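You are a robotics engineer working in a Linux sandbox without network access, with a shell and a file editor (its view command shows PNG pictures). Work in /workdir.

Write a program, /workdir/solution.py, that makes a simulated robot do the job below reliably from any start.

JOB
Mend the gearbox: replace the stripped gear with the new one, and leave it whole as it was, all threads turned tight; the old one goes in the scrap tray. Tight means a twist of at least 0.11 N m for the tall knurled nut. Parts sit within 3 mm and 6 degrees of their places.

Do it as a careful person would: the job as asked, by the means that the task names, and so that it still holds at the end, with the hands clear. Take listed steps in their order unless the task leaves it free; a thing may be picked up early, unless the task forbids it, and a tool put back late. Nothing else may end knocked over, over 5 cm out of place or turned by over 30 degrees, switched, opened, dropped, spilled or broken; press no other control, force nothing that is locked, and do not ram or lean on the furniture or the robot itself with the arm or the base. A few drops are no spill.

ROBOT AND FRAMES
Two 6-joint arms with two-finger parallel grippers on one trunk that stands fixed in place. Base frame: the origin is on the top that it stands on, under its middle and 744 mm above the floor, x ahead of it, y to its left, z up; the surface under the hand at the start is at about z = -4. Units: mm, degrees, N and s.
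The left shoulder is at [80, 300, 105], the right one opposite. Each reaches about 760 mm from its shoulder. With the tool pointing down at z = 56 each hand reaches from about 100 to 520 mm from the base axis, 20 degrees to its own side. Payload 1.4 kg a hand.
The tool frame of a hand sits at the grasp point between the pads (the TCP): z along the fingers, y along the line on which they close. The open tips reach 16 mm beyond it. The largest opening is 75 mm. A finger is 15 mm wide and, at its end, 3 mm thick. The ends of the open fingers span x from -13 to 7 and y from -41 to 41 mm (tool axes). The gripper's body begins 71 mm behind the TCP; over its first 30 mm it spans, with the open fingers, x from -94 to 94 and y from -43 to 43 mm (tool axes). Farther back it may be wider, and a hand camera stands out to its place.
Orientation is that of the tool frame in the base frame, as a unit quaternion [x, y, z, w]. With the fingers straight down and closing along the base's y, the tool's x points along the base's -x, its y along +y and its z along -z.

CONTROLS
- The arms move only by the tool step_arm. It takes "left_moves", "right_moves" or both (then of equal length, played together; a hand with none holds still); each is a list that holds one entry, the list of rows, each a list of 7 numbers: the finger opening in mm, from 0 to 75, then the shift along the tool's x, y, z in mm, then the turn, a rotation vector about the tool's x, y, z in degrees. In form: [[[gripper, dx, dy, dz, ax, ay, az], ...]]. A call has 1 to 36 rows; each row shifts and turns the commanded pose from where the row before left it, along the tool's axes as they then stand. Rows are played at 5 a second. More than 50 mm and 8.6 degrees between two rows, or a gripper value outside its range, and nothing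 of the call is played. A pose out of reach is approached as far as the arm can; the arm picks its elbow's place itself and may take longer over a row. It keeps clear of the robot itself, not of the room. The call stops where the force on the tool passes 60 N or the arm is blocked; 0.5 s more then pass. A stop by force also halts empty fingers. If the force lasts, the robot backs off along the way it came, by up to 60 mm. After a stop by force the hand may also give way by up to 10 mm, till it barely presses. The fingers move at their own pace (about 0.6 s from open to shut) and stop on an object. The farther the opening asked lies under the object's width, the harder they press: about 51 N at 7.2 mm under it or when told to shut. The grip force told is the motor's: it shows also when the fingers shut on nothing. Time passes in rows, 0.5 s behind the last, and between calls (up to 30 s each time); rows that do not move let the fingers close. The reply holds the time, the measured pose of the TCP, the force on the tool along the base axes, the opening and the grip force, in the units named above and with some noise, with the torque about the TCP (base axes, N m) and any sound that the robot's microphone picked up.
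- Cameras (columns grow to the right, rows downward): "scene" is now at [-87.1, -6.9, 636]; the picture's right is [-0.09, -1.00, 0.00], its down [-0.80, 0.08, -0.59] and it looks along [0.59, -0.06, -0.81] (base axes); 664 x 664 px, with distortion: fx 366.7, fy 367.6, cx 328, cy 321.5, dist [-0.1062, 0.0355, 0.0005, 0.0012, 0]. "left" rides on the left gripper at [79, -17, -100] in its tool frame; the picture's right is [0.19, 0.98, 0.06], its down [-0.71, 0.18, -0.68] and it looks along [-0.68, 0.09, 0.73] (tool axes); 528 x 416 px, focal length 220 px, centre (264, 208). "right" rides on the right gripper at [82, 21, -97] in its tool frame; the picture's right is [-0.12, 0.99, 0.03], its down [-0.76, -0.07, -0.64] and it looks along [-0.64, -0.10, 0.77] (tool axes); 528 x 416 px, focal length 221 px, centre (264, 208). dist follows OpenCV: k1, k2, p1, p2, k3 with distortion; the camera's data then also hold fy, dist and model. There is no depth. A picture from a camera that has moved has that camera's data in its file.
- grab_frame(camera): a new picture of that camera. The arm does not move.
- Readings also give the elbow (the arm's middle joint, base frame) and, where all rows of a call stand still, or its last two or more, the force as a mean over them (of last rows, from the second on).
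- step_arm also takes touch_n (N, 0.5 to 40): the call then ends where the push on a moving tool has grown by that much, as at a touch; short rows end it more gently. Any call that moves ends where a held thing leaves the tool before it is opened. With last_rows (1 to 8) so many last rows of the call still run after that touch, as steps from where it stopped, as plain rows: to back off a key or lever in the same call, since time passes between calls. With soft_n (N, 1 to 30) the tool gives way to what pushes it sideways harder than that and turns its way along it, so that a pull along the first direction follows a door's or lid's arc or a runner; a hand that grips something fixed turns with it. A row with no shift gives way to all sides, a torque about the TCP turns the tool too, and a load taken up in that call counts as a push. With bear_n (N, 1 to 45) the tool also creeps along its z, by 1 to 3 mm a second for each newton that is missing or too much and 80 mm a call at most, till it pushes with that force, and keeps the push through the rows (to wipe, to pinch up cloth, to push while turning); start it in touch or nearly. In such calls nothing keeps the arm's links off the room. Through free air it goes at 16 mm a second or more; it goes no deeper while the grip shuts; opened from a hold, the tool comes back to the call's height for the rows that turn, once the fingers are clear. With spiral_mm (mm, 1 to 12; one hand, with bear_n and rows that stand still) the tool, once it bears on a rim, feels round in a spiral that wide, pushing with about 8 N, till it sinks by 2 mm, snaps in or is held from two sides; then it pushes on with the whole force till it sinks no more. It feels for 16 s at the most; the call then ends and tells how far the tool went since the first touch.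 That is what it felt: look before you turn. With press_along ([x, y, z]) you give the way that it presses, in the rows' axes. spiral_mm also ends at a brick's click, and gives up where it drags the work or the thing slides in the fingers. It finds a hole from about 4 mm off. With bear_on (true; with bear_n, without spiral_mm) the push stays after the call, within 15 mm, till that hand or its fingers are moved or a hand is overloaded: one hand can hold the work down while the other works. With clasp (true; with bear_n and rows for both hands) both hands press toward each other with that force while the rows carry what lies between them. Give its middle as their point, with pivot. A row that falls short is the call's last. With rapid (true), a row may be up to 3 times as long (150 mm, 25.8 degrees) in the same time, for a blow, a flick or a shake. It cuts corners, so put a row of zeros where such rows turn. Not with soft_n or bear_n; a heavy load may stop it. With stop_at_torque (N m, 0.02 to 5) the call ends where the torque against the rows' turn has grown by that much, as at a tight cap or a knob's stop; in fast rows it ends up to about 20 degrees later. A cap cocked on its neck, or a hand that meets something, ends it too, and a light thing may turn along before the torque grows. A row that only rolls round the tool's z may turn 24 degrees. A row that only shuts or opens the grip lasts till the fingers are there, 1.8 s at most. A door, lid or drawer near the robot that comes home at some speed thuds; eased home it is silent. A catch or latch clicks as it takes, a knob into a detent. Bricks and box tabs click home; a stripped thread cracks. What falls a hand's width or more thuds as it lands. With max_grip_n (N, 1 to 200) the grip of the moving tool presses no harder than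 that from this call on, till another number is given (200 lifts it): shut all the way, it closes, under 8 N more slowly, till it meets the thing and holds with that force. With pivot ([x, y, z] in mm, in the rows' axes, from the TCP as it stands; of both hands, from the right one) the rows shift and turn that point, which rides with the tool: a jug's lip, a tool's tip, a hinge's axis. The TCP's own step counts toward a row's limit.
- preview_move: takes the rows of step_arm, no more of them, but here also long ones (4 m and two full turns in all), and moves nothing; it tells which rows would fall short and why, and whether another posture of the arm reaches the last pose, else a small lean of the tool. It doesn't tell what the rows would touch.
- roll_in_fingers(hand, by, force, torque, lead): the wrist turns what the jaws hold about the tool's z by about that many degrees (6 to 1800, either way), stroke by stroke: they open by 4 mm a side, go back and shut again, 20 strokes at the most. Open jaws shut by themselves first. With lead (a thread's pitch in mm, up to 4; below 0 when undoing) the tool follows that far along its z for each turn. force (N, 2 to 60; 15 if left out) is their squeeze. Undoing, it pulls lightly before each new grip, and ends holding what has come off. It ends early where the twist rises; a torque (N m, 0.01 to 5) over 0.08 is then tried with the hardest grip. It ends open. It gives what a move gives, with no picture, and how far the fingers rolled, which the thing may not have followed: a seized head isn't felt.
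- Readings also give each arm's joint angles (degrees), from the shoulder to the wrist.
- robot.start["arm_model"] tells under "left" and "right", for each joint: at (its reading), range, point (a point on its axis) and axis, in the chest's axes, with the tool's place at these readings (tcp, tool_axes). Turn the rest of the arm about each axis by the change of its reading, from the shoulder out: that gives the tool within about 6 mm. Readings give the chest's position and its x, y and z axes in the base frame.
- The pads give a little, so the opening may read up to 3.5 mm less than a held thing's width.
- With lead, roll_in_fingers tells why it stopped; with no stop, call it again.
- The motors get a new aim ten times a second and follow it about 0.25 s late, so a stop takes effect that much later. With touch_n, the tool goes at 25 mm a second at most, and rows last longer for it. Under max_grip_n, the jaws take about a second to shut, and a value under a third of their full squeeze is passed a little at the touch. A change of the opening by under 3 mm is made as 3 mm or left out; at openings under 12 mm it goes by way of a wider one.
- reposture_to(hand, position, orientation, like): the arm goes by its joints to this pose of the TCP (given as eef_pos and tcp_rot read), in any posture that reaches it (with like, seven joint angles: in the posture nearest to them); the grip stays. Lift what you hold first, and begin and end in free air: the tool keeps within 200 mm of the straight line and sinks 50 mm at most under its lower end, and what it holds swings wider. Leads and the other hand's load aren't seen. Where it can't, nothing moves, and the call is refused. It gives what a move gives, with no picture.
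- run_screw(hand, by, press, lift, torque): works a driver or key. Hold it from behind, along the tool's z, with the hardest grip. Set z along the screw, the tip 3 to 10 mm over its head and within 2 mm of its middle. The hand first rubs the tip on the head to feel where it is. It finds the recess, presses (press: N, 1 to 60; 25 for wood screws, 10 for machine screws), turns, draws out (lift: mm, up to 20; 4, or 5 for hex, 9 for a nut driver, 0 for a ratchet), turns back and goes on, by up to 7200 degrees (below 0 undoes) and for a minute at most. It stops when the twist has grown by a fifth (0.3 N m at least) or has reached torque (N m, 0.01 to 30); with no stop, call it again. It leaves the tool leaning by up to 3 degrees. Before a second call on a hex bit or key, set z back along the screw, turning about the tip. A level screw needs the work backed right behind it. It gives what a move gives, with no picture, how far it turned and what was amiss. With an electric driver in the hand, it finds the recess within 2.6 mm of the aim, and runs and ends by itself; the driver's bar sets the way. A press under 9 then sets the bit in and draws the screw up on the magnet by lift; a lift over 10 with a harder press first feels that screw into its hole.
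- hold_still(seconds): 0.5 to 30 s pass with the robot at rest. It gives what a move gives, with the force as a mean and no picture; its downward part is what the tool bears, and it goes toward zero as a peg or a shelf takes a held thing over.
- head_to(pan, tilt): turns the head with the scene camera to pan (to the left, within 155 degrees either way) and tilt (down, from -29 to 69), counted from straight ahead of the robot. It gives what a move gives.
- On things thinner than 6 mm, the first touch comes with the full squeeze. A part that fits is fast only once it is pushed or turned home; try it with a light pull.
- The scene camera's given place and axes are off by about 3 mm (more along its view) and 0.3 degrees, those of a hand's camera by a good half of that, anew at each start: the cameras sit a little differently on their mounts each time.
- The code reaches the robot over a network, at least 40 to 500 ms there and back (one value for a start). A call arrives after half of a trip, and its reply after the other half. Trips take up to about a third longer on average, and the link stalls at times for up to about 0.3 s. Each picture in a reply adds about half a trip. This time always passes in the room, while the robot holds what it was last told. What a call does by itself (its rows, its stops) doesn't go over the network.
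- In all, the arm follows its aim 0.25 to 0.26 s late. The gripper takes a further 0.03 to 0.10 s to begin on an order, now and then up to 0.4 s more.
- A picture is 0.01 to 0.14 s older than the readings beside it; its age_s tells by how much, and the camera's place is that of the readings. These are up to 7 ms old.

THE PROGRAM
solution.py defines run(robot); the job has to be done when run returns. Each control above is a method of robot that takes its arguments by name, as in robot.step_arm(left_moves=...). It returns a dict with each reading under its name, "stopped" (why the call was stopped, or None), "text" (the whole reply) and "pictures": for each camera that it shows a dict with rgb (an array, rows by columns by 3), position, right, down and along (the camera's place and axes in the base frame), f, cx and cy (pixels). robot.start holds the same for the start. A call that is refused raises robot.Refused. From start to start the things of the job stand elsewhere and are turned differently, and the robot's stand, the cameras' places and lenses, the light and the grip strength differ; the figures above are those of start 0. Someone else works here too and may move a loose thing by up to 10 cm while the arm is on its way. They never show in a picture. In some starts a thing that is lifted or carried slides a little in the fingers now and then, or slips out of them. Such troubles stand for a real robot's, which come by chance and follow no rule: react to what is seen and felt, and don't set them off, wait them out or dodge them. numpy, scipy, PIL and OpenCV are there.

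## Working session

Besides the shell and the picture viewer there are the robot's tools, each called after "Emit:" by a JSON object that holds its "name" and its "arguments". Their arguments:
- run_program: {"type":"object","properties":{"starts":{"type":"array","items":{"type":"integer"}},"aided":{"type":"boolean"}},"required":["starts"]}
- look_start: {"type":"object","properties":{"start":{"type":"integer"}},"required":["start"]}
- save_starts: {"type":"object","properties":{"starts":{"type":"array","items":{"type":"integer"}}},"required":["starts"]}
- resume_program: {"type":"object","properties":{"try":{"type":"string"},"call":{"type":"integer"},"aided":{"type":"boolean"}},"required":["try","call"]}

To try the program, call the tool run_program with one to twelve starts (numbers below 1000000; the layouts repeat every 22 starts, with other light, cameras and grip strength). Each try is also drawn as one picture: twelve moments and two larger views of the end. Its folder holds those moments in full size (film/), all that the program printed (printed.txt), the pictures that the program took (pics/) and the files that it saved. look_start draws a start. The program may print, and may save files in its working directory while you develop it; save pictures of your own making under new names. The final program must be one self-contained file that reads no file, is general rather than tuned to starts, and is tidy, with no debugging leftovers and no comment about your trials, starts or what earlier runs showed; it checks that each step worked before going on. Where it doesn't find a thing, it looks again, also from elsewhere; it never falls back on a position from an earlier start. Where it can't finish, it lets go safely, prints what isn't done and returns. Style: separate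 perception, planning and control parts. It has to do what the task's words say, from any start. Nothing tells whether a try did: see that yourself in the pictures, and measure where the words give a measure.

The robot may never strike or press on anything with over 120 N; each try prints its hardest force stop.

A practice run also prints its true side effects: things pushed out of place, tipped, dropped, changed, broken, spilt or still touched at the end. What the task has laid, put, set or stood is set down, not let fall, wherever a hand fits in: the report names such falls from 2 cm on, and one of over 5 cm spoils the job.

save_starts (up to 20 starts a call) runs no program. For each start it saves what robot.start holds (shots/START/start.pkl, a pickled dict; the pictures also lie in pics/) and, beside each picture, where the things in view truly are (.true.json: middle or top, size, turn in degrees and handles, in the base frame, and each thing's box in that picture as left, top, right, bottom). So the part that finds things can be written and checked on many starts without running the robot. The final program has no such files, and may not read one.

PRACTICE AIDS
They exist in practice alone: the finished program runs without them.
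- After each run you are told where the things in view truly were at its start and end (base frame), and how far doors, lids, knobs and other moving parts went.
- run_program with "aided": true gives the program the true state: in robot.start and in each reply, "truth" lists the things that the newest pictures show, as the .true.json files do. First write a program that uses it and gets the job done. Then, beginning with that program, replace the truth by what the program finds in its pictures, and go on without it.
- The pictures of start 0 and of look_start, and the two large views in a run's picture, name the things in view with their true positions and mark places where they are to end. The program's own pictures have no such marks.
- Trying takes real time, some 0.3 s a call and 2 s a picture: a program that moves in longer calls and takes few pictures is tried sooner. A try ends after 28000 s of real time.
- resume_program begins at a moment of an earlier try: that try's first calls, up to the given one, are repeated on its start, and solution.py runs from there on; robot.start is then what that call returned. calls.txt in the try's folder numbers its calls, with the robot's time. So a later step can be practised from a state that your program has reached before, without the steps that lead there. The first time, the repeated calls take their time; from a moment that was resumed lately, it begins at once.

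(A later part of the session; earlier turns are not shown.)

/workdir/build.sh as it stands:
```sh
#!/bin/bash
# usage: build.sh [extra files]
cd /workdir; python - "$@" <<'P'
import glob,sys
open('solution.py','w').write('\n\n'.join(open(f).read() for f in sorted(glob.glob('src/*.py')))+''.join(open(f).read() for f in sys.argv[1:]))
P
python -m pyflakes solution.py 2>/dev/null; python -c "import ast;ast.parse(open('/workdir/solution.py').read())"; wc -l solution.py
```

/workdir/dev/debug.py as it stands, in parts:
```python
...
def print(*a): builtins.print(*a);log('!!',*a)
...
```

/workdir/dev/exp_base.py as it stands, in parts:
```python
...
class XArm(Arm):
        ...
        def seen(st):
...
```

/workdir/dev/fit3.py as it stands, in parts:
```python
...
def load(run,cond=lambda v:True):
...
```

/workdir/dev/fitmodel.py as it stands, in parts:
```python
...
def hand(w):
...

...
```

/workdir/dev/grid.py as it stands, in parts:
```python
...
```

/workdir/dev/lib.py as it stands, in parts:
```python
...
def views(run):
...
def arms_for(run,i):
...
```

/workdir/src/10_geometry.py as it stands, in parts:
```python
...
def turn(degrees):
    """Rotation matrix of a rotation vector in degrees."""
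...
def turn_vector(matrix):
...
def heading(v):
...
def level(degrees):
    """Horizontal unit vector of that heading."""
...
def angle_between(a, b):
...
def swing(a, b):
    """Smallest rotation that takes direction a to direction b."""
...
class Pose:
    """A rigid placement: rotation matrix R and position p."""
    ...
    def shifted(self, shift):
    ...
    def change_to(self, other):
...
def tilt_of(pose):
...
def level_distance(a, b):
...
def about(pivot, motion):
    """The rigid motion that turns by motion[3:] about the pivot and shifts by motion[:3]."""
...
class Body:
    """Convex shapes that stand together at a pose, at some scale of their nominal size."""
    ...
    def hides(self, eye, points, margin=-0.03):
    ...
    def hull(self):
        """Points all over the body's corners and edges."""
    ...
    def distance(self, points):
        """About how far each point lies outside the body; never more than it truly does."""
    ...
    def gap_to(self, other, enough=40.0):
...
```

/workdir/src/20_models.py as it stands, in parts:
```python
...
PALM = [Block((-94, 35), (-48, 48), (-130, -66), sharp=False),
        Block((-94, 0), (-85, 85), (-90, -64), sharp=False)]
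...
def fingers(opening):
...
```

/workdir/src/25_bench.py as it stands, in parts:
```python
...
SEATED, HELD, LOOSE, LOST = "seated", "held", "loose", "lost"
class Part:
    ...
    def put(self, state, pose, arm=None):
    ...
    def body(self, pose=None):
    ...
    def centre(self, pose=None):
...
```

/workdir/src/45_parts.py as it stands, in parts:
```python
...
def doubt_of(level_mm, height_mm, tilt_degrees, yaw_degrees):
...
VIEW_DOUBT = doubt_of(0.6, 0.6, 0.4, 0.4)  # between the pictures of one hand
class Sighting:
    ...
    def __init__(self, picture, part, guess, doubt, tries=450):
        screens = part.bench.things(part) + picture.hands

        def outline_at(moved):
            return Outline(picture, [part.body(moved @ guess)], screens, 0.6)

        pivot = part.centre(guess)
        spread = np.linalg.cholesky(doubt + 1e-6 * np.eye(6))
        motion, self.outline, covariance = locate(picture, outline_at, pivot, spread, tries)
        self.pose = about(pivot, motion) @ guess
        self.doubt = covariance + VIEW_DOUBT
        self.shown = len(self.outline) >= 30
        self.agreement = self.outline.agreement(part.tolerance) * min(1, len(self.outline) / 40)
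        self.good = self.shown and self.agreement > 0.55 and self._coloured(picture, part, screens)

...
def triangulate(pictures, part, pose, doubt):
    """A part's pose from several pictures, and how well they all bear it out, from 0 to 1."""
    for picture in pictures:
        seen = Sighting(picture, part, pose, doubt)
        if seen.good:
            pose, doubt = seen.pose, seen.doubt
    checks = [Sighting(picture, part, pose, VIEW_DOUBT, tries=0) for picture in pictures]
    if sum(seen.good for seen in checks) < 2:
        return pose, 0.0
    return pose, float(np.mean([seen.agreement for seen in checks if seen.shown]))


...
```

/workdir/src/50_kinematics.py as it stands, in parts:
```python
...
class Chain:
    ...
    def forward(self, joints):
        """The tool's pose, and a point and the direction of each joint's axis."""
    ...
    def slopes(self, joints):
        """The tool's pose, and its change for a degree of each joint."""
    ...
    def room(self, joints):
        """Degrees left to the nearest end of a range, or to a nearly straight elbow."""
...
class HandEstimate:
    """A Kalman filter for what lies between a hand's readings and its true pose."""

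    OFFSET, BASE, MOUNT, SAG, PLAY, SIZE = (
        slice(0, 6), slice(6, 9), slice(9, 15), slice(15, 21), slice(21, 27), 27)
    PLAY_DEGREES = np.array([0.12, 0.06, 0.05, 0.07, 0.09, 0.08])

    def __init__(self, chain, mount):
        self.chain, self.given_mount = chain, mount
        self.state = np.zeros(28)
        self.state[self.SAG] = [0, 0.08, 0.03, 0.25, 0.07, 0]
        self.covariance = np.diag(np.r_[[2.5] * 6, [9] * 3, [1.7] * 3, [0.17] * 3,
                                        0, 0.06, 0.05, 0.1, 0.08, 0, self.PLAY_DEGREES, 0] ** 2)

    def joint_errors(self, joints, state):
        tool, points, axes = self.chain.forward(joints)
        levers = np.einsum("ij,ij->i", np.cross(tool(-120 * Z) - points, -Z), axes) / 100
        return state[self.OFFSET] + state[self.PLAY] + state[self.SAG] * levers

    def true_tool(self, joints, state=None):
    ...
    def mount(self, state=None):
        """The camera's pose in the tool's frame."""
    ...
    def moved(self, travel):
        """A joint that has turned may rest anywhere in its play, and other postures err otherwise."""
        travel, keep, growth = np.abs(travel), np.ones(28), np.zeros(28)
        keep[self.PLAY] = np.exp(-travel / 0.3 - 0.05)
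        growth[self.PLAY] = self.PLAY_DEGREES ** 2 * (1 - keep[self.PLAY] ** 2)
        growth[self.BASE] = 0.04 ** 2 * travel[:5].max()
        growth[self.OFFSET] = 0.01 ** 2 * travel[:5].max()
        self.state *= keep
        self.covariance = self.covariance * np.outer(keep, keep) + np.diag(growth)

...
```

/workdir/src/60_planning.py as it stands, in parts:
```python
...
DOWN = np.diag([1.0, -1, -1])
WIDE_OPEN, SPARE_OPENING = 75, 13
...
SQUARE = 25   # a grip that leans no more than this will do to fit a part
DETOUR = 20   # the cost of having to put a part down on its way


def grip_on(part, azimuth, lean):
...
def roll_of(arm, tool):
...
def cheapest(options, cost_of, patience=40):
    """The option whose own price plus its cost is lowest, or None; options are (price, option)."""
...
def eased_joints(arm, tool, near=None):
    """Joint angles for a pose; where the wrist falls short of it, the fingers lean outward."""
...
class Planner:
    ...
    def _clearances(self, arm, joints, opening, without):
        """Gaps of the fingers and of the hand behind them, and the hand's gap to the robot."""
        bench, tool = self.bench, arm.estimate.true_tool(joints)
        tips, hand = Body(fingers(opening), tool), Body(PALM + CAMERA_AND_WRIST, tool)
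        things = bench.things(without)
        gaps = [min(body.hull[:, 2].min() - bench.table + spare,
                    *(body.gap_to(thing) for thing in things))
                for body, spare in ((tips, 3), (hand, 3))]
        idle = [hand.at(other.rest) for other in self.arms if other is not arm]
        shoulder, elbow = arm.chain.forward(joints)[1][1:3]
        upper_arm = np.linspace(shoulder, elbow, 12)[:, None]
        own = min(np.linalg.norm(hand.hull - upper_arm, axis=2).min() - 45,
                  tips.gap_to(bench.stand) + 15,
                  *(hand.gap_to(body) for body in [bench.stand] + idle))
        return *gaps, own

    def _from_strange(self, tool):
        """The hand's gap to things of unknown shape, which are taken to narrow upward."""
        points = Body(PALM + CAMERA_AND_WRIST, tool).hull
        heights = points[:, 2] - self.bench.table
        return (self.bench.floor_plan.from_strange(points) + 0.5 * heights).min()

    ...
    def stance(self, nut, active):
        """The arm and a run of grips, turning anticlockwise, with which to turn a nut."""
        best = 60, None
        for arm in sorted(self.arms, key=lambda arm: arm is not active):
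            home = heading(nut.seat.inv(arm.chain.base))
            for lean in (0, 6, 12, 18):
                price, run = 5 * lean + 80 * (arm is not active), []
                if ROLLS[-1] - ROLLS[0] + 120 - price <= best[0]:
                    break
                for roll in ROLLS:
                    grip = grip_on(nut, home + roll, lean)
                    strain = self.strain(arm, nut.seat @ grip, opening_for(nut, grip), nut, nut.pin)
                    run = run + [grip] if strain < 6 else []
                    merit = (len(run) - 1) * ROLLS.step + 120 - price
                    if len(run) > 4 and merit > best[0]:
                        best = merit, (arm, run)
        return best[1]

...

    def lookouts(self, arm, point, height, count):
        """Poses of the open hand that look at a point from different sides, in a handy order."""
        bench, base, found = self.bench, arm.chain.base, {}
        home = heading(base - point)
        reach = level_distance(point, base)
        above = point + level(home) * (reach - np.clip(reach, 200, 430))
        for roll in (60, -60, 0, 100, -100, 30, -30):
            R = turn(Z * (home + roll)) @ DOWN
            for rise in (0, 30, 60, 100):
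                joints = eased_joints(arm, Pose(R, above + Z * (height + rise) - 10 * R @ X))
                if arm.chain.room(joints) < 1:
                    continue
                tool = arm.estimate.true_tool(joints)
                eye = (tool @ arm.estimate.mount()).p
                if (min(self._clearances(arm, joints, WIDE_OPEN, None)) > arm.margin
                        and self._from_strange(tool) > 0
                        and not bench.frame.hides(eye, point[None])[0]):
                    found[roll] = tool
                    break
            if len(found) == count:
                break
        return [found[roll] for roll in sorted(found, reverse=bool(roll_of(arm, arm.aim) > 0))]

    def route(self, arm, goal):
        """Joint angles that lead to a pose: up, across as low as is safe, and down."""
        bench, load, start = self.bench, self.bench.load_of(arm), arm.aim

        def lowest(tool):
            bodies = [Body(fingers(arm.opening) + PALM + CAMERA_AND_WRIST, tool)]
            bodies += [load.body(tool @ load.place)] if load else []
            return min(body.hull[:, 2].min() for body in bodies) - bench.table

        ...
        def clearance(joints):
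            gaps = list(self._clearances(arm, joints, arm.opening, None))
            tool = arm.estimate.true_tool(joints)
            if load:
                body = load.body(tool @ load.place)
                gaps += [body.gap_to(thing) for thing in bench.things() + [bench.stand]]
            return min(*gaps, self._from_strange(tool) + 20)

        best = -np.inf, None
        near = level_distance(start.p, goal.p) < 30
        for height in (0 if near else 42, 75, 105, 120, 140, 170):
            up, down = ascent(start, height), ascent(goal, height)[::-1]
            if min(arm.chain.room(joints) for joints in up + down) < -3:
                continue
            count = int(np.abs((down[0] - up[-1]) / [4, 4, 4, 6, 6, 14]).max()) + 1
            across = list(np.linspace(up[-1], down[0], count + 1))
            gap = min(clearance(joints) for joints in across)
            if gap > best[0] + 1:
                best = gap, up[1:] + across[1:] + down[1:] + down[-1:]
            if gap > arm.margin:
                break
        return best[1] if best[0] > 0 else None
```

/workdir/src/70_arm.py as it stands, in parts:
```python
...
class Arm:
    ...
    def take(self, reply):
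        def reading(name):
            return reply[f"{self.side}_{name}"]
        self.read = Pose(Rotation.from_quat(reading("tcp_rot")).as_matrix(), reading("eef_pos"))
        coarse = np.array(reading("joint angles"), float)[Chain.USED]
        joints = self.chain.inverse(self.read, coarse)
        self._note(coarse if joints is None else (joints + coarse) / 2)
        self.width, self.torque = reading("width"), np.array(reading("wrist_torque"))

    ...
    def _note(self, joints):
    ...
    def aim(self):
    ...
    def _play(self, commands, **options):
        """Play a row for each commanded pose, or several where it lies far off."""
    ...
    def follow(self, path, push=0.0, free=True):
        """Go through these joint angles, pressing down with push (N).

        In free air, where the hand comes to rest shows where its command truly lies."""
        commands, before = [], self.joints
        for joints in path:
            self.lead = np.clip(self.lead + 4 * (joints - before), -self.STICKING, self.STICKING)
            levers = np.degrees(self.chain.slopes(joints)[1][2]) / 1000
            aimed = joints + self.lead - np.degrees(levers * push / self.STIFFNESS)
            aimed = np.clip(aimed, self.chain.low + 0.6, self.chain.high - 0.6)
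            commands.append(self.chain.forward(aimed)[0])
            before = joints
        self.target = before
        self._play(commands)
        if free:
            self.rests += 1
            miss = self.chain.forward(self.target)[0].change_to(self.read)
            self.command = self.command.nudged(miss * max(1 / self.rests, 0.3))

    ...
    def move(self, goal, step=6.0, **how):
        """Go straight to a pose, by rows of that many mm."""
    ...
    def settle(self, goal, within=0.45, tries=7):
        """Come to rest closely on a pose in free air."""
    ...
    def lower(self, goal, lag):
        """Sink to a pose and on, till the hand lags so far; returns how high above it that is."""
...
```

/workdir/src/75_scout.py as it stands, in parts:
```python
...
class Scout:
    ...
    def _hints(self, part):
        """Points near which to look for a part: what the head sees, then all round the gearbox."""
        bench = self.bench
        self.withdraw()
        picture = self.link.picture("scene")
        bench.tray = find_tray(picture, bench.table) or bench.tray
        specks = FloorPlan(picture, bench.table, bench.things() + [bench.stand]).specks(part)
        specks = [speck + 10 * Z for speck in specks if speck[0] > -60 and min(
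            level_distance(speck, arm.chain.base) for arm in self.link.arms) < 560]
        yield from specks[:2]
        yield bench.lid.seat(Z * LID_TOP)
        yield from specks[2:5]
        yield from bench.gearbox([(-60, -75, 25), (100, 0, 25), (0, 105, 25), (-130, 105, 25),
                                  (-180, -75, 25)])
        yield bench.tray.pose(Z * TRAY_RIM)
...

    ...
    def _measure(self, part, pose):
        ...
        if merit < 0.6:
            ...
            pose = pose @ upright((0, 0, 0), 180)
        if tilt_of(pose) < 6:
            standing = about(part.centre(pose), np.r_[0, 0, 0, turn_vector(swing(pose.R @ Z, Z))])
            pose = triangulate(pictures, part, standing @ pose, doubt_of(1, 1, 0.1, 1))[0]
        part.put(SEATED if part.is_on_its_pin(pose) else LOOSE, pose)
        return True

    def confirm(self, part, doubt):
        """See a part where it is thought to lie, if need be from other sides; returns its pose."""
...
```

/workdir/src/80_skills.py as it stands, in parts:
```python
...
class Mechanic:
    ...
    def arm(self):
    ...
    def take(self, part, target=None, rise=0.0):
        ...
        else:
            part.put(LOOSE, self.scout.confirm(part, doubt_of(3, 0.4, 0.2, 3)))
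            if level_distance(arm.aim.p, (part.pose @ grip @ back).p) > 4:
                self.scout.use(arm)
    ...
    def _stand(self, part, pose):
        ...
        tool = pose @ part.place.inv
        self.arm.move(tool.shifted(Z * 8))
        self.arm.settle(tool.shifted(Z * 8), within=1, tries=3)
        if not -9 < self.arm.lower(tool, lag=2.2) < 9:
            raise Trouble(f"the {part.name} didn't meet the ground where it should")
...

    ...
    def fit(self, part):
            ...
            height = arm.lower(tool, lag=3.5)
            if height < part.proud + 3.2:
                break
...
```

View /workdir/dev/a.png

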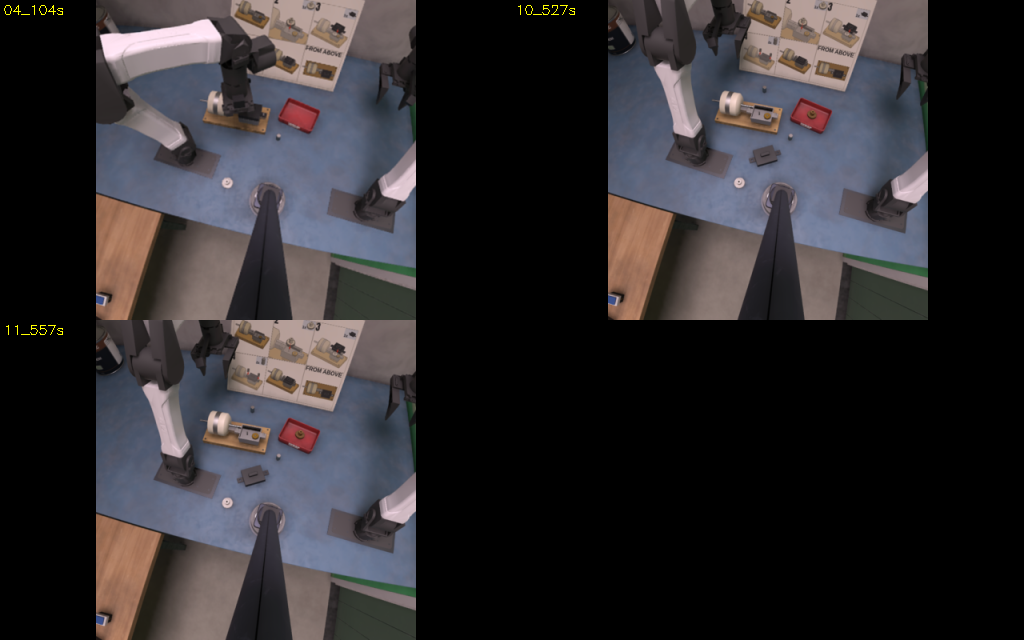

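```bash
cd /workdir/dev && cat > t.py <<'E'
from lib import *
np.set_printoptions(precision=3)
for W in(.1,.2,.35):
  print('W',W);o=[]
  for run in sorted(glob.glob('../runs/013_*')):
    V=views(run[8:]);H=pickle.load(open(run+'/hist.pkl','rb'));a=arms_for(run[8:],2)[0]
    Q=np.array([h[2][0][0] for h in H]);bb=np.zeros(6);B=[bb]
    for d in np.diff(Q,axis=0): bb=np.clip(bb-d,-W,W);B.append(bb)
    R=[]
    for v in [v for v in V if v['side']=='left' and v['fix']][3:]:
        T,J=a.chain.slopes(v['q']);e=a.estimate.true_tool(v['q'],v['state']).p-a.estimate.true_tool(v['q'],np.mean([w['state'] for w in V[3:] if w['side']=='left'],0)).p
        R.append((B[v['hist']-1][0]/W,e@J[:3,0]/(J[:3,0]@J[:3,0])))
    R=np.array(R);c=np.polyfit(*R.T,1);o.append((c[0],R[:,1].std(),(R[:,1]-np.polyval(c,R[:,0])).std()))
  print(np.array(o).T)
E
python t.py
```

```text
W 0.1
[[0.122 0.116 0.116 0.1   0.102 0.081 0.109 0.087]
 [0.145 0.144 0.165 0.164 0.158 0.102 0.141 0.158]
 [0.092 0.094 0.118 0.133 0.125 0.07  0.094 0.136]]
W 0.2
[[0.122 0.117 0.122 0.103 0.095 0.091 0.125 0.096]
 [0.145 0.144 0.165 0.164 0.158 0.102 0.141 0.158]
 [0.095 0.098 0.113 0.131 0.132 0.064 0.085 0.133]]
W 0.35
[[0.116 0.112 0.128 0.116 0.095 0.087 0.127 0.094]
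 [0.145 0.144 0.165 0.164 0.158 0.102 0.141 0.158]
 [0.1   0.102 0.108 0.125 0.132 0.068 0.084 0.132]]
```

```bash
cd /workdir && cat > dev/ed.py <<'E'
def ed(name,*pairs):
    import glob
    p=glob.glob(f'/workdir/src/{name}*')[0] if '/' not in name else name;s=open(p).read()
    for a,b in zip(pairs[::2],pairs[1::2]):
        if isinstance(a,tuple):
            i=s.index(a[0]);j=s.index(a[1],i+1) if a[1] else len(s);s=s[:i]+b+s[j:]
        else:
            assert s.count(a)==1,(s.count(a),a);s=s.replace(a,b)
    open(p,'w').write(s)
E
cd dev && python - <<'E'
from ed import ed
ed('50',
'''    PLAY_DEGREES = np.array([0.12, 0.06, 0.05, 0.07, 0.09, 0.08])
''','''    PLAY_DEGREES = np.array([0.08, 0.06, 0.05, 0.07, 0.09, 0.08])
    BACKLASH = np.array([0.13, 0, 0, 0, 0, 0])  # degrees by which a link trails its motor
''',
"        self.state = np.zeros(28)\n","        self.state, self.slack = np.zeros(28), np.zeros(6)\n",
"state[self.PLAY] + state[self.SAG] * levers","state[self.PLAY] + state[self.SAG] * levers + self.slack",
"        travel, keep, growth =","        self.slack = np.clip(self.slack - travel, -self.BACKLASH, self.BACKLASH)\n        travel, keep, growth =")
ed('70',"self._note(coarse if joints is None else (joints + coarse) / 2)","self._note(coarse if joints is None else joints)",
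("        commands, before = [], self.joints","        self._play(commands)"),'''        commands, before = [], self.joints
        slack, backlash = self.estimate.slack, self.estimate.BACKLASH
        for joints in path:
            slack = np.clip(slack - 4 * (joints - before), -backlash, backlash)
            self.lead = np.clip(self.lead + 4 * (joints - before), -self.STICKING, self.STICKING)
            self.target = joints + self.estimate.slack - slack
            levers = np.degrees(self.chain.slopes(joints)[1][2]) / 1000
            aimed = self.target + self.lead - np.degrees(levers * push / self.STIFFNESS)
            aimed = np.clip(aimed, self.chain.low + 0.6, self.chain.high - 0.6)
            commands.append(self.chain.forward(aimed)[0])
            before = joints
''')
ed('60',"for lean in (0, 6, 12, 18):\n                price, run = 5 * lean + 80","for lean in (0, -6, -12, -18):\n                price, run = 5 * abs(lean) + 80",
("        shoulder, elbow = arm.chain","    def _from_strange"),'''        shoulder, elbow, wrist = arm.chain.forward(joints)[1][1:4]
        upper_arm, forearm = np.linspace(shoulder, elbow, 12), np.linspace(elbow, wrist, 12)
        own = min(np.linalg.norm(hand.hull - upper_arm[:, None], axis=2).min() - 40,
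                  bench.stand.distance(forearm).min() - 40,
                  SIDEWAYS - abs(tool.p[1]),
                  tips.gap_to(bench.stand) + 15,
                  *(hand.gap_to(body) for body in [bench.stand] + idle))
        return *gaps, own

''',
"DETOUR = 20   # the cost of having to put a part down on its way\n","DETOUR = 20   # the cost of having to put a part down on its way\nSIDEWAYS = 360  # the arms hide what lies beyond them, so the hands stay within this y\n",
("    def lookouts(","    def route("),'''    def lookouts(self, arm, point, height, count):
        """Poses of the open hand that look at a point from different sides, in a handy order."""
        def cost(pose):
            joints = eased_joints(arm, pose)
            if arm.chain.room(joints) < 1:
                return np.inf
            tool = arm.estimate.true_tool(joints)
            camera = tool @ arm.estimate.mount()
            screens = self.bench.frame, Body(fingers(WIDE_OPEN) + PALM, tool)
            sees = angle_between(camera.R @ Z, point - camera.p) < 36 and not any(
                body.hides(camera.p, point[None], 3)[0] for body in screens)
            clear = sees and min(self._clearances(arm, joints, WIDE_OPEN, None)) > arm.margin
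            return 0 if clear and self._from_strange(tool) > 0 else np.inf

        home, found = heading(arm.chain.base - point), {}
        above = point + level(home) * max(level_distance(point, arm.chain.base) - 430, 0)
        shifts = [np.zeros(3)] + [level(way) * far for far in (35, 70) for way in range(0, 360, 60)]
        for roll in (60, -60, 0, 100, -100, 30, -30):
            R = turn(Z * (home + roll)) @ DOWN
            pose = cheapest([(rise + np.linalg.norm(shift),
                              Pose(R, above + shift + Z * (height + rise) - 10 * R @ X))
                             for rise in (0, 25, 55, 95) for shift in shifts], cost)
            if pose is not None:
                found[roll] = arm.estimate.true_tool(eased_joints(arm, pose))
            if len(found) == count:
                break
        return [found[roll] for roll in sorted(found, reverse=bool(roll_of(arm, arm.aim) > 0))]

''',
"return min(*gaps, self._from_strange(tool) + 20)","return min(*gaps, max(self._from_strange(tool) + 20, 1))",
'''            gap = min(clearance(joints) for joints in across)
''','''            gaps = [clearance(joints) for joints in across]
            gap = min(gaps) if np.argmin(gaps) else max(gaps[0], 1)
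''')
ed('75',"if speck[0] > -60 and min(\n            level_distance(speck, arm.chain.base) for arm in self.link.arms) < 560]","if -60 < speck[0] < 600\n                  and abs(speck[1]) < SIDEWAYS]",
("        if tilt_of(pose) < 6:","        part.put(SEATED if part.is_on"),'''        if tilt_of(pose) < 6:
            pose = about(part.centre(pose), np.r_[0, 0, 0, turn_vector(swing(pose.R @ Z, Z))]) @ pose
        height = part.body(pose).hull[:, 2].min() - self.bench.table
        if abs(height) < 7:
            pose = pose.shifted(-Z * height / 2)
        pose = triangulate(pictures, part, pose, doubt_of(1, 0.1, 0.1, 1))[0]
''')
ed('45',"self.doubt = covariance + VIEW_DOUBT","self.doubt = covariance",
"pose, doubt = seen.pose, seen.doubt\n","pose, doubt = seen.pose, seen.doubt + np.minimum(VIEW_DOUBT, np.abs(doubt))\n")
ed('80',("PECKS = ","\n\n\nclass"),'''PECKS = [(0, 0), (0, 0), (2, 0), (-2, 0), (0, 2), (0, -2), (3.8, 0), (0, 0), (-3.8, 0),
         (2.4, 2), (-2.4, 2), (2.4, -2), (-2.4, -2)]''',
"if level_distance(arm.aim.p, (part.pose @ grip @ back).p) > 4:","if np.linalg.norm(arm.aim.change_to(part.pose @ grip @ back)) > 5:",
"if not -9 < self.arm.lower(tool, lag=2.2) < 9:","if not -12 < self.arm.lower(tool, lag=2.2) < 11:",
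"self.arm.move(tool.shifted(Z * 8))\n        self.arm.settle(tool.shifted(Z * 8)","self.arm.move(tool.shifted(Z * 12))\n        self.arm.settle(tool.shifted(Z * 12)",
"if height < part.proud + 3.2:","if height < part.proud + 2.5:")
E
cd .. && ./build.sh dev/debug.py
```

```text
2189 solution.py
```

Emit:
{"name": "run_program", "arguments": {"starts": [32,23,24,26,27,28,30,31,33,35,39,21], "aided": true}}

```text
start 32: the program ran to its end; ended at 516 s after 265 calls; force stops 0; side effects: none; picture: runs/014_start32/film.png
truly, at the start (base frame, mm): new gear middle [17.0, 136.0, 9.0], turned 69.0 degrees; gearbox lid middle [252.0, 134.0, 76.0], turned -85.0 degrees; tall knurled nut middle [248.0, 178.0, 79.0], turned -85.0 degrees; tall knurled nut middle [255.0, 89.0, 80.0], turned 108.0 degrees; scrap top [326.0, -26.0, 2.0], turned -100.0 degrees; gearbox leaflet middle [575.0, 90.0, 136.0], turned -87.0 degrees; scrap tray middle [326.0, -26.0, 12.0], turned -100.0 degrees
truly, at the end (base frame, mm): new gear middle [17.0, 136.0, 9.0], turned 69.0 degrees; gearbox lid middle [133.0, -27.0, 12.0], turned -56.0 degrees; tall knurled nut middle [379.0, 171.0, 11.0], turned -48.0 degrees; tall knurled nut middle [225.0, 25.0, 11.0], turned -8.0 degrees; stripped gear middle [328.0, -27.0, 13.0], turned -100.0 degrees; scrap top [326.0, -26.0, 2.0], turned -100.0 degrees; gearbox leaflet middle [575.0, 90.0, 136.0], turned -87.0 degrees; scrap tray middle [326.0, -26.0, 12.0], turned -100.0 degrees
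Trouble: the left hand stopped: out of reach.
Trouble: the left hand stopped: out of reach.
Trouble: the left hand stopped: out of reach.
Trouble: the left hand stopped: out of reach.
Trouble: the left hand stopped: out of reach.
Trouble: the left hand stopped: out of reach.
Not done: fit the new gear, fit the lid, screw on the inner nut, screw on the outer nut.

start 23: the program ran to its end; ended at 1152 s after 695 calls; force stops 0; side effects: none; picture: runs/014_start23/film.png
truly, at the start (base frame, mm): new gear middle [214.0, -42.0, 9.0], turned 79.0 degrees; gearbox lid middle [325.0, 55.0, 80.0], turned -91.0 degrees; tall knurled nut middle [326.0, 102.0, 84.0], turned 52.0 degrees; tall knurled nut middle [324.0, 7.0, 84.0], turned 138.0 degrees; scrap top [380.0, -131.0, 1.0], turned -148.0 degrees; scrap tray middle [380.0, -131.0, 10.0], turned -148.0 degrees; gearbox leaflet middle [586.0, 149.0, 123.0], turned -93.0 degrees
truly, at the end (base frame, mm): gearbox lid middle [325.0, 54.0, 80.0], turned -91.0 degrees; tall knurled nut middle [326.0, 102.0, 83.0], turned -92.0 degrees; tall knurled nut middle [324.0, 7.0, 83.0], turned -106.0 degrees; stripped gear middle [382.0, -133.0, 13.0], turned -127.0 degrees; scrap top [380.0, -131.0, 1.0], turned -148.0 degrees; scrap tray middle [380.0, -131.0, 10.0], turned -148.0 degrees; gearbox leaflet middle [586.0, 149.0, 123.0], turned -93.0 degrees
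Trouble: the stripped gear didn't meet the ground where it should.
Trouble: the stripped gear didn't meet the ground where it should.
The inner nut is tight, at 0.31 N m.
The outer nut is tight, at 0.21 N m.
The gearbox is mended.

start 24: the program ran to its end; ended at 517 s after 300 calls; force stops 0; side effects: none; picture: runs/014_start24/film.png
truly, at the start (base frame, mm): new gear middle [136.0, -21.0, 2.0], turned -174.0 degrees; gearbox lid middle [228.0, 48.0, 72.0], turned -85.0 degrees; tall knurled nut middle [225.0, 94.0, 75.0], turned -85.0 degrees; tall knurled nut middle [232.0, 1.0, 75.0], turned -85.0 degrees; scrap top [335.0, -157.0, -5.0], turned -85.0 degrees; scrap tray middle [335.0, -157.0, 4.0], turned -85.0 degrees; gearbox leaflet middle [513.0, 88.0, 130.0], turned -92.0 degrees
truly, at the end (base frame, mm): new gear middle [136.0, -21.0, 2.0], turned -174.0 degrees; gearbox lid middle [123.0, 72.0, 5.0], turned -26.0 degrees; tall knurled nut middle [347.0, 113.0, 4.0], turned -52.0 degrees; tall knurled nut middle [196.0, -68.0, 4.0], turned -28.0 degrees; stripped gear middle [335.0, -156.0, 6.0], turned 166.0 degrees; scrap top [335.0, -157.0, -5.0], turned -85.0 degrees; scrap tray middle [335.0, -157.0, 4.0], turned -85.0 degrees; gearbox leaflet middle [513.0, 88.0, 130.0], turned -92.0 degrees
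Trouble: the left hand stopped: out of reach.
Trouble: the left hand stopped: out of reach.
Trouble: the left hand stopped: out of reach.
Trouble: the left hand stopped: out of reach.
Trouble: the left hand stopped: out of reach.
Trouble: the left hand stopped: out of reach.
Trouble: the left hand stopped: out of reach.
Trouble: the left hand stopped: out of reach.
Trouble: the left hand stopped: out of reach.
Trouble: the left hand stopped: out of reach.
Trouble: the left hand stopped: out of reach.
Trouble: the left hand stopped: out of reach.
Not done: fit the new gear, fit the lid, screw on the inner nut, screw on the outer nut, take the hands clear.

start 26: the program ran to its end; ended at 2302 s after 1926 calls; force stops 0; side effects: none; picture: runs/014_start26/film.png
truly, at the start (base frame, mm): new gear middle [217.0, 112.0, 6.0], turned 177.0 degrees; gearbox lid middle [289.0, 142.0, 78.0], turned -87.0 degrees; tall knurled nut middle [287.0, 189.0, 82.0], turned 153.0 degrees; tall knurled nut middle [292.0, 94.0, 82.0], turned 94.0 degrees; scrap top [369.0, 4.0, -2.0], turned -163.0 degrees; gearbox leaflet middle [589.0, 135.0, 125.0], turned -88.0 degrees; scrap tray middle [369.0, 4.0, 8.0], turned -163.0 degrees
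truly, at the end (base frame, mm): gearbox lid middle [289.0, 142.0, 78.0], turned -88.0 degrees; tall knurled nut middle [287.0, 189.0, 80.0], turned -115.0 degrees; tall knurled nut middle [260.0, -19.0, 8.0], turned -57.0 degrees; stripped gear middle [373.0, 2.0, 10.0], turned -103.0 degrees; scrap top [369.0, 4.0, -2.0], turned -163.0 degrees; gearbox leaflet middle [589.0, 135.0, 125.0], turned -88.0 degrees; scrap tray middle [369.0, 4.0, 8.0], turned -163.0 degrees
Trouble: the inner nut isn't tight on the lid.
Trouble: the inner nut isn't tight on the lid.
Trouble: the inner nut isn't tight on the lid.
Trouble: the inner nut isn't tight on the lid.
Trouble: the inner nut isn't tight on the lid.
Trouble: the inner nut isn't tight on the lid.
Not done: screw on the inner nut, screw on the outer nut.

start 27: the program ran to its end; ended at 986 s after 628 calls; force stops 0; side effects: none; picture: runs/014_start27/film.png
truly, at the start (base frame, mm): new gear middle [225.0, 32.0, 11.0], turned 131.0 degrees; gearbox lid middle [274.0, 107.0, 77.0], turned -91.0 degrees; tall knurled nut middle [275.0, 151.0, 81.0], turned 70.0 degrees; tall knurled nut middle [273.0, 62.0, 80.0], turned -91.0 degrees; scrap top [359.0, -94.0, 3.0], turned -88.0 degrees; gearbox leaflet middle [567.0, 239.0, 131.0], turned -95.0 degrees; scrap tray middle [359.0, -94.0, 13.0], turned -88.0 degrees
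truly, at the end (base frame, mm): gearbox lid middle [273.0, 106.0, 77.0], turned -91.0 degrees; tall knurled nut middle [275.0, 151.0, 80.0], turned 91.0 degrees; tall knurled nut middle [273.0, 62.0, 80.0], turned 78.0 degrees; stripped gear middle [360.0, -98.0, 15.0], turned -10.0 degrees; scrap top [359.0, -94.0, 3.0], turned -88.0 degrees; gearbox leaflet middle [567.0, 239.0, 131.0], turned -95.0 degrees; scrap tray middle [359.0, -94.0, 13.0], turned -88.0 degrees
The inner nut is tight, at 0.35 N m.
The outer nut is tight, at 0.66 N m.
The gearbox is mended.

start 28: the program ran to its end; ended at 3026 s after 2018 calls; force stops 0; side effects: none; picture: runs/014_start28/film.png
truly, at the start (base frame, mm): new gear middle [240.0, -34.0, 8.0], turned 72.0 degrees; gearbox lid middle [321.0, 46.0, 77.0], turned -87.0 degrees; tall knurled nut middle [319.0, 92.0, 80.0], turned -87.0 degrees; tall knurled nut middle [323.0, 0.0, 80.0], turned 19.0 degrees; scrap top [427.0, -179.0, 0.0], turned -93.0 degrees; scrap tray middle [427.0, -179.0, 9.0], turned -93.0 degrees; gearbox leaflet middle [577.0, 192.0, 131.0], turned -91.0 degrees
truly, at the end (base frame, mm): gearbox lid middle [320.0, 46.0, 77.0], turned -88.0 degrees; tall knurled nut middle [319.0, 92.0, 80.0], turned -144.0 degrees; tall knurled nut middle [178.0, -50.0, 10.0], turned -124.0 degrees; stripped gear middle [428.0, -179.0, 12.0], turned -114.0 degrees; scrap top [427.0, -179.0, 0.0], turned -93.0 degrees; scrap tray middle [427.0, -179.0, 9.0], turned -93.0 degrees; gearbox leaflet middle [577.0, 192.0, 131.0], turned -91.0 degrees
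Trouble: the inner nut isn't tight on the lid.
Trouble: the inner nut isn't tight on the lid.
Trouble: the inner nut isn't tight on the lid.
Trouble: the inner nut isn't tight on the lid.
Trouble: the inner nut isn't tight on the lid.
Trouble: the inner nut isn't tight on the lid.
Not done: screw on the inner nut, screw on the outer nut.

start 30: the program ran to its end; ended at 330 s after 215 calls; force stops 0; side effects: sg worn is still touched; picture: runs/014_start30/film.png
truly, at the start (base frame, mm): new gear middle [172.0, -117.0, 2.0], turned -82.0 degrees; gearbox lid middle [255.0, 15.0, 72.0], turned -94.0 degrees; tall knurled nut middle [258.0, 62.0, 75.0], turned -94.0 degrees; tall knurled nut middle [251.0, -31.0, 76.0], turned -153.0 degrees; scrap top [290.0, -179.0, -6.0], turned 18.0 degrees; scrap tray middle [290.0, -179.0, 4.0], turned 18.0 degrees; gearbox leaflet middle [522.0, -49.0, 118.0], turned -103.0 degrees
truly, at the end (base frame, mm): new gear middle [172.0, -117.0, 2.0], turned -82.0 degrees; gearbox lid middle [144.0, 60.0, 5.0], turned -64.0 degrees; tall knurled nut middle [385.0, 234.0, 4.0], turned 53.0 degrees; tall knurled nut middle [157.0, -45.0, 4.0], turned -69.0 degrees; stripped gear middle [291.0, -166.0, 51.0], turned -138.0 degrees; scrap top [290.0, -179.0, -6.0], turned 18.0 degrees; scrap tray middle [290.0, -179.0, 4.0], turned 18.0 degrees; gearbox leaflet middle [522.0, -49.0, 118.0], turned -103.0 degrees
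Trouble: the left hand stopped: out of reach.
Trouble: the left hand stopped: out of reach.
Trouble: the left hand stopped: out of reach.
Trouble: the left hand stopped: out of reach.
Trouble: the left hand stopped: out of reach.
Trouble: the left hand stopped: out of reach.
Trouble: the left hand stopped: out of reach.
Trouble: the left hand stopped: out of reach.
Trouble: the left hand stopped: out of reach.
Trouble: the left hand stopped: out of reach.
Trouble: the left hand stopped: out of reach.
Trouble: the left hand stopped: out of reach.
Not done: scrap the stripped gear, fit the new gear, fit the lid, screw on the inner nut, screw on the outer nut, take the hands clear.

start 31: the program ran to its end; ended at 956 s after 733 calls; force stops 0; side effects: none; picture: runs/014_start31/film.png
truly, at the start (base frame, mm): new gear middle [225.0, -4.0, 8.0], turned 69.0 degrees; gearbox lid middle [310.0, 70.0, 75.0], turned -96.0 degrees; tall knurled nut middle [315.0, 115.0, 78.0], turned 63.0 degrees; tall knurled nut middle [305.0, 25.0, 78.0], turned -96.0 degrees; scrap top [339.0, -98.0, 0.0], turned 87.0 degrees; scrap tray middle [339.0, -98.0, 10.0], turned 87.0 degrees; gearbox leaflet middle [567.0, 15.0, 134.0], turned -92.0 degrees
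truly, at the end (base frame, mm): gearbox lid middle [310.0, 70.0, 75.0], turned -96.0 degrees; tall knurled nut middle [315.0, 115.0, 78.0], turned -48.0 degrees; tall knurled nut middle [305.0, 25.0, 78.0], turned -152.0 degrees; stripped gear middle [340.0, -98.0, 11.0], turned 167.0 degrees; scrap top [339.0, -98.0, 0.0], turned 87.0 degrees; scrap tray middle [339.0, -98.0, 10.0], turned 87.0 degrees; gearbox leaflet middle [567.0, 15.0, 134.0], turned -92.0 degrees
The inner nut is tight, at 0.24 N m.
The outer nut is tight, at 0.27 N m.
The gearbox is mended.

start 33: the program ran to its end; ended at 1086 s after 715 calls; force stops 0; side effects: none; picture: runs/014_start33/film.png
truly, at the start (base frame, mm): new gear middle [209.0, 88.0, 10.0], turned 0.0 degrees; gearbox lid middle [332.0, 87.0, 79.0], turned -94.0 degrees; tall knurled nut middle [335.0, 134.0, 82.0], turned -94.0 degrees; tall knurled nut middle [329.0, 41.0, 84.0], turned 109.0 degrees; scrap top [330.0, -128.0, 2.0], turned -133.0 degrees; scrap tray middle [330.0, -128.0, 12.0], turned -133.0 degrees; gearbox leaflet middle [604.0, -26.0, 135.0], turned -88.0 degrees
truly, at the end (base frame, mm): gearbox lid middle [332.0, 88.0, 79.0], turned -94.0 degrees; tall knurled nut middle [335.0, 134.0, 82.0], turned 10.0 degrees; tall knurled nut middle [329.0, 41.0, 82.0], turned -68.0 degrees; stripped gear middle [330.0, -129.0, 14.0], turned -14.0 degrees; scrap top [330.0, -128.0, 2.0], turned -133.0 degrees; scrap tray middle [330.0, -128.0, 12.0], turned -133.0 degrees; gearbox leaflet middle [604.0, -26.0, 135.0], turned -88.0 degrees
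The inner nut is tight, at 0.24 N m.
The outer nut is tight, at 0.32 N m.
The gearbox is mended.

start 35: the program ran to its end; ended at 805 s after 626 calls; force stops 0; side effects: none; picture: runs/014_start35/film.png
truly, at the start (base frame, mm): new gear middle [134.0, 24.0, 3.0], turned -22.0 degrees; gearbox lid middle [295.0, 27.0, 75.0], turned -87.0 degrees; tall knurled nut middle [293.0, 74.0, 79.0], turned 7.0 degrees; tall knurled nut middle [298.0, -21.0, 78.0], turned 174.0 degrees; scrap top [379.0, -154.0, -5.0], turned -70.0 degrees; scrap tray middle [379.0, -154.0, 4.0], turned -70.0 degrees; gearbox leaflet middle [612.0, -4.0, 122.0], turned -84.0 degrees
truly, at the end (base frame, mm): new gear middle [292.0, 37.0, 61.0], turned -134.0 degrees; gearbox lid middle [295.0, 26.0, 75.0], turned -88.0 degrees; tall knurled nut middle [293.0, 74.0, 78.0], turned 69.0 degrees; tall knurled nut middle [298.0, -21.0, 78.0], turned 156.0 degrees; stripped gear middle [379.0, -154.0, 7.0], turned -59.0 degrees; scrap top [379.0, -154.0, -5.0], turned -70.0 degrees; scrap tray middle [379.0, -154.0, 4.0], turned -70.0 degrees; gearbox leaflet middle [612.0, -4.0, 122.0], turned -84.0 degrees
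The inner nut is tight, at 0.42 N m.
The outer nut is tight, at 0.31 N m.
The gearbox is mended.

start 39: the program ran to its end; ended at 1006 s after 594 calls; force stops 0; side effects: none; picture: runs/014_start39/film.png
truly, at the start (base frame, mm): new gear middle [172.0, -29.0, 4.0], turned 65.0 degrees; gearbox lid middle [304.0, 128.0, 73.0], turned -84.0 degrees; tall knurled nut middle [299.0, 175.0, 76.0], turned -84.0 degrees; tall knurled nut middle [309.0, 82.0, 76.0], turned -84.0 degrees; scrap top [387.0, -30.0, -4.0], turned 65.0 degrees; gearbox leaflet middle [602.0, 166.0, 126.0], turned -91.0 degrees; scrap tray middle [387.0, -30.0, 6.0], turned 65.0 degrees
truly, at the end (base frame, mm): gearbox lid middle [304.0, 129.0, 73.0], turned -84.0 degrees; tall knurled nut middle [299.0, 175.0, 76.0], turned 157.0 degrees; tall knurled nut middle [309.0, 82.0, 76.0], turned -117.0 degrees; stripped gear middle [388.0, -25.0, 7.0], turned -116.0 degrees; scrap top [387.0, -30.0, -4.0], turned 65.0 degrees; gearbox leaflet middle [602.0, 166.0, 126.0], turned -91.0 degrees; scrap tray middle [387.0, -30.0, 6.0], turned 65.0 degrees
The inner nut is tight, at 0.59 N m.
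The outer nut is tight, at 0.55 N m.
The gearbox is mended.

start 21: the program ran to its end; ended at 756 s after 577 calls; force stops 0; side effects: none; picture: runs/014_start21/film.png
truly, at the start (base frame, mm): new gear middle [230.0, -135.0, 2.0], turned -112.0 degrees; gearbox lid middle [280.0, 121.0, 69.0], turned -91.0 degrees; tall knurled nut middle [281.0, 166.0, 73.0], turned 14.0 degrees; tall knurled nut middle [280.0, 76.0, 73.0], turned 127.0 degrees; scrap top [318.0, -15.0, -6.0], turned 102.0 degrees; gearbox leaflet middle [518.0, 52.0, 117.0], turned -82.0 degrees; scrap tray middle [318.0, -15.0, 4.0], turned 102.0 degrees
truly, at the end (base frame, mm): gearbox lid middle [281.0, 121.0, 69.0], turned -90.0 degrees; tall knurled nut middle [281.0, 166.0, 72.0], turned 7.0 degrees; tall knurled nut middle [280.0, 76.0, 72.0], turned -179.0 degrees; stripped gear middle [319.0, -15.0, 6.0], turned -107.0 degrees; scrap top [318.0, -15.0, -6.0], turned 102.0 degrees; gearbox leaflet middle [518.0, 52.0, 117.0], turned -82.0 degrees; scrap tray middle [318.0, -15.0, 4.0], turned 102.0 degrees
The inner nut is tight, at 0.34 N m.
The outer nut is tight, at 0.27 N m.
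The gearbox is mended.
```

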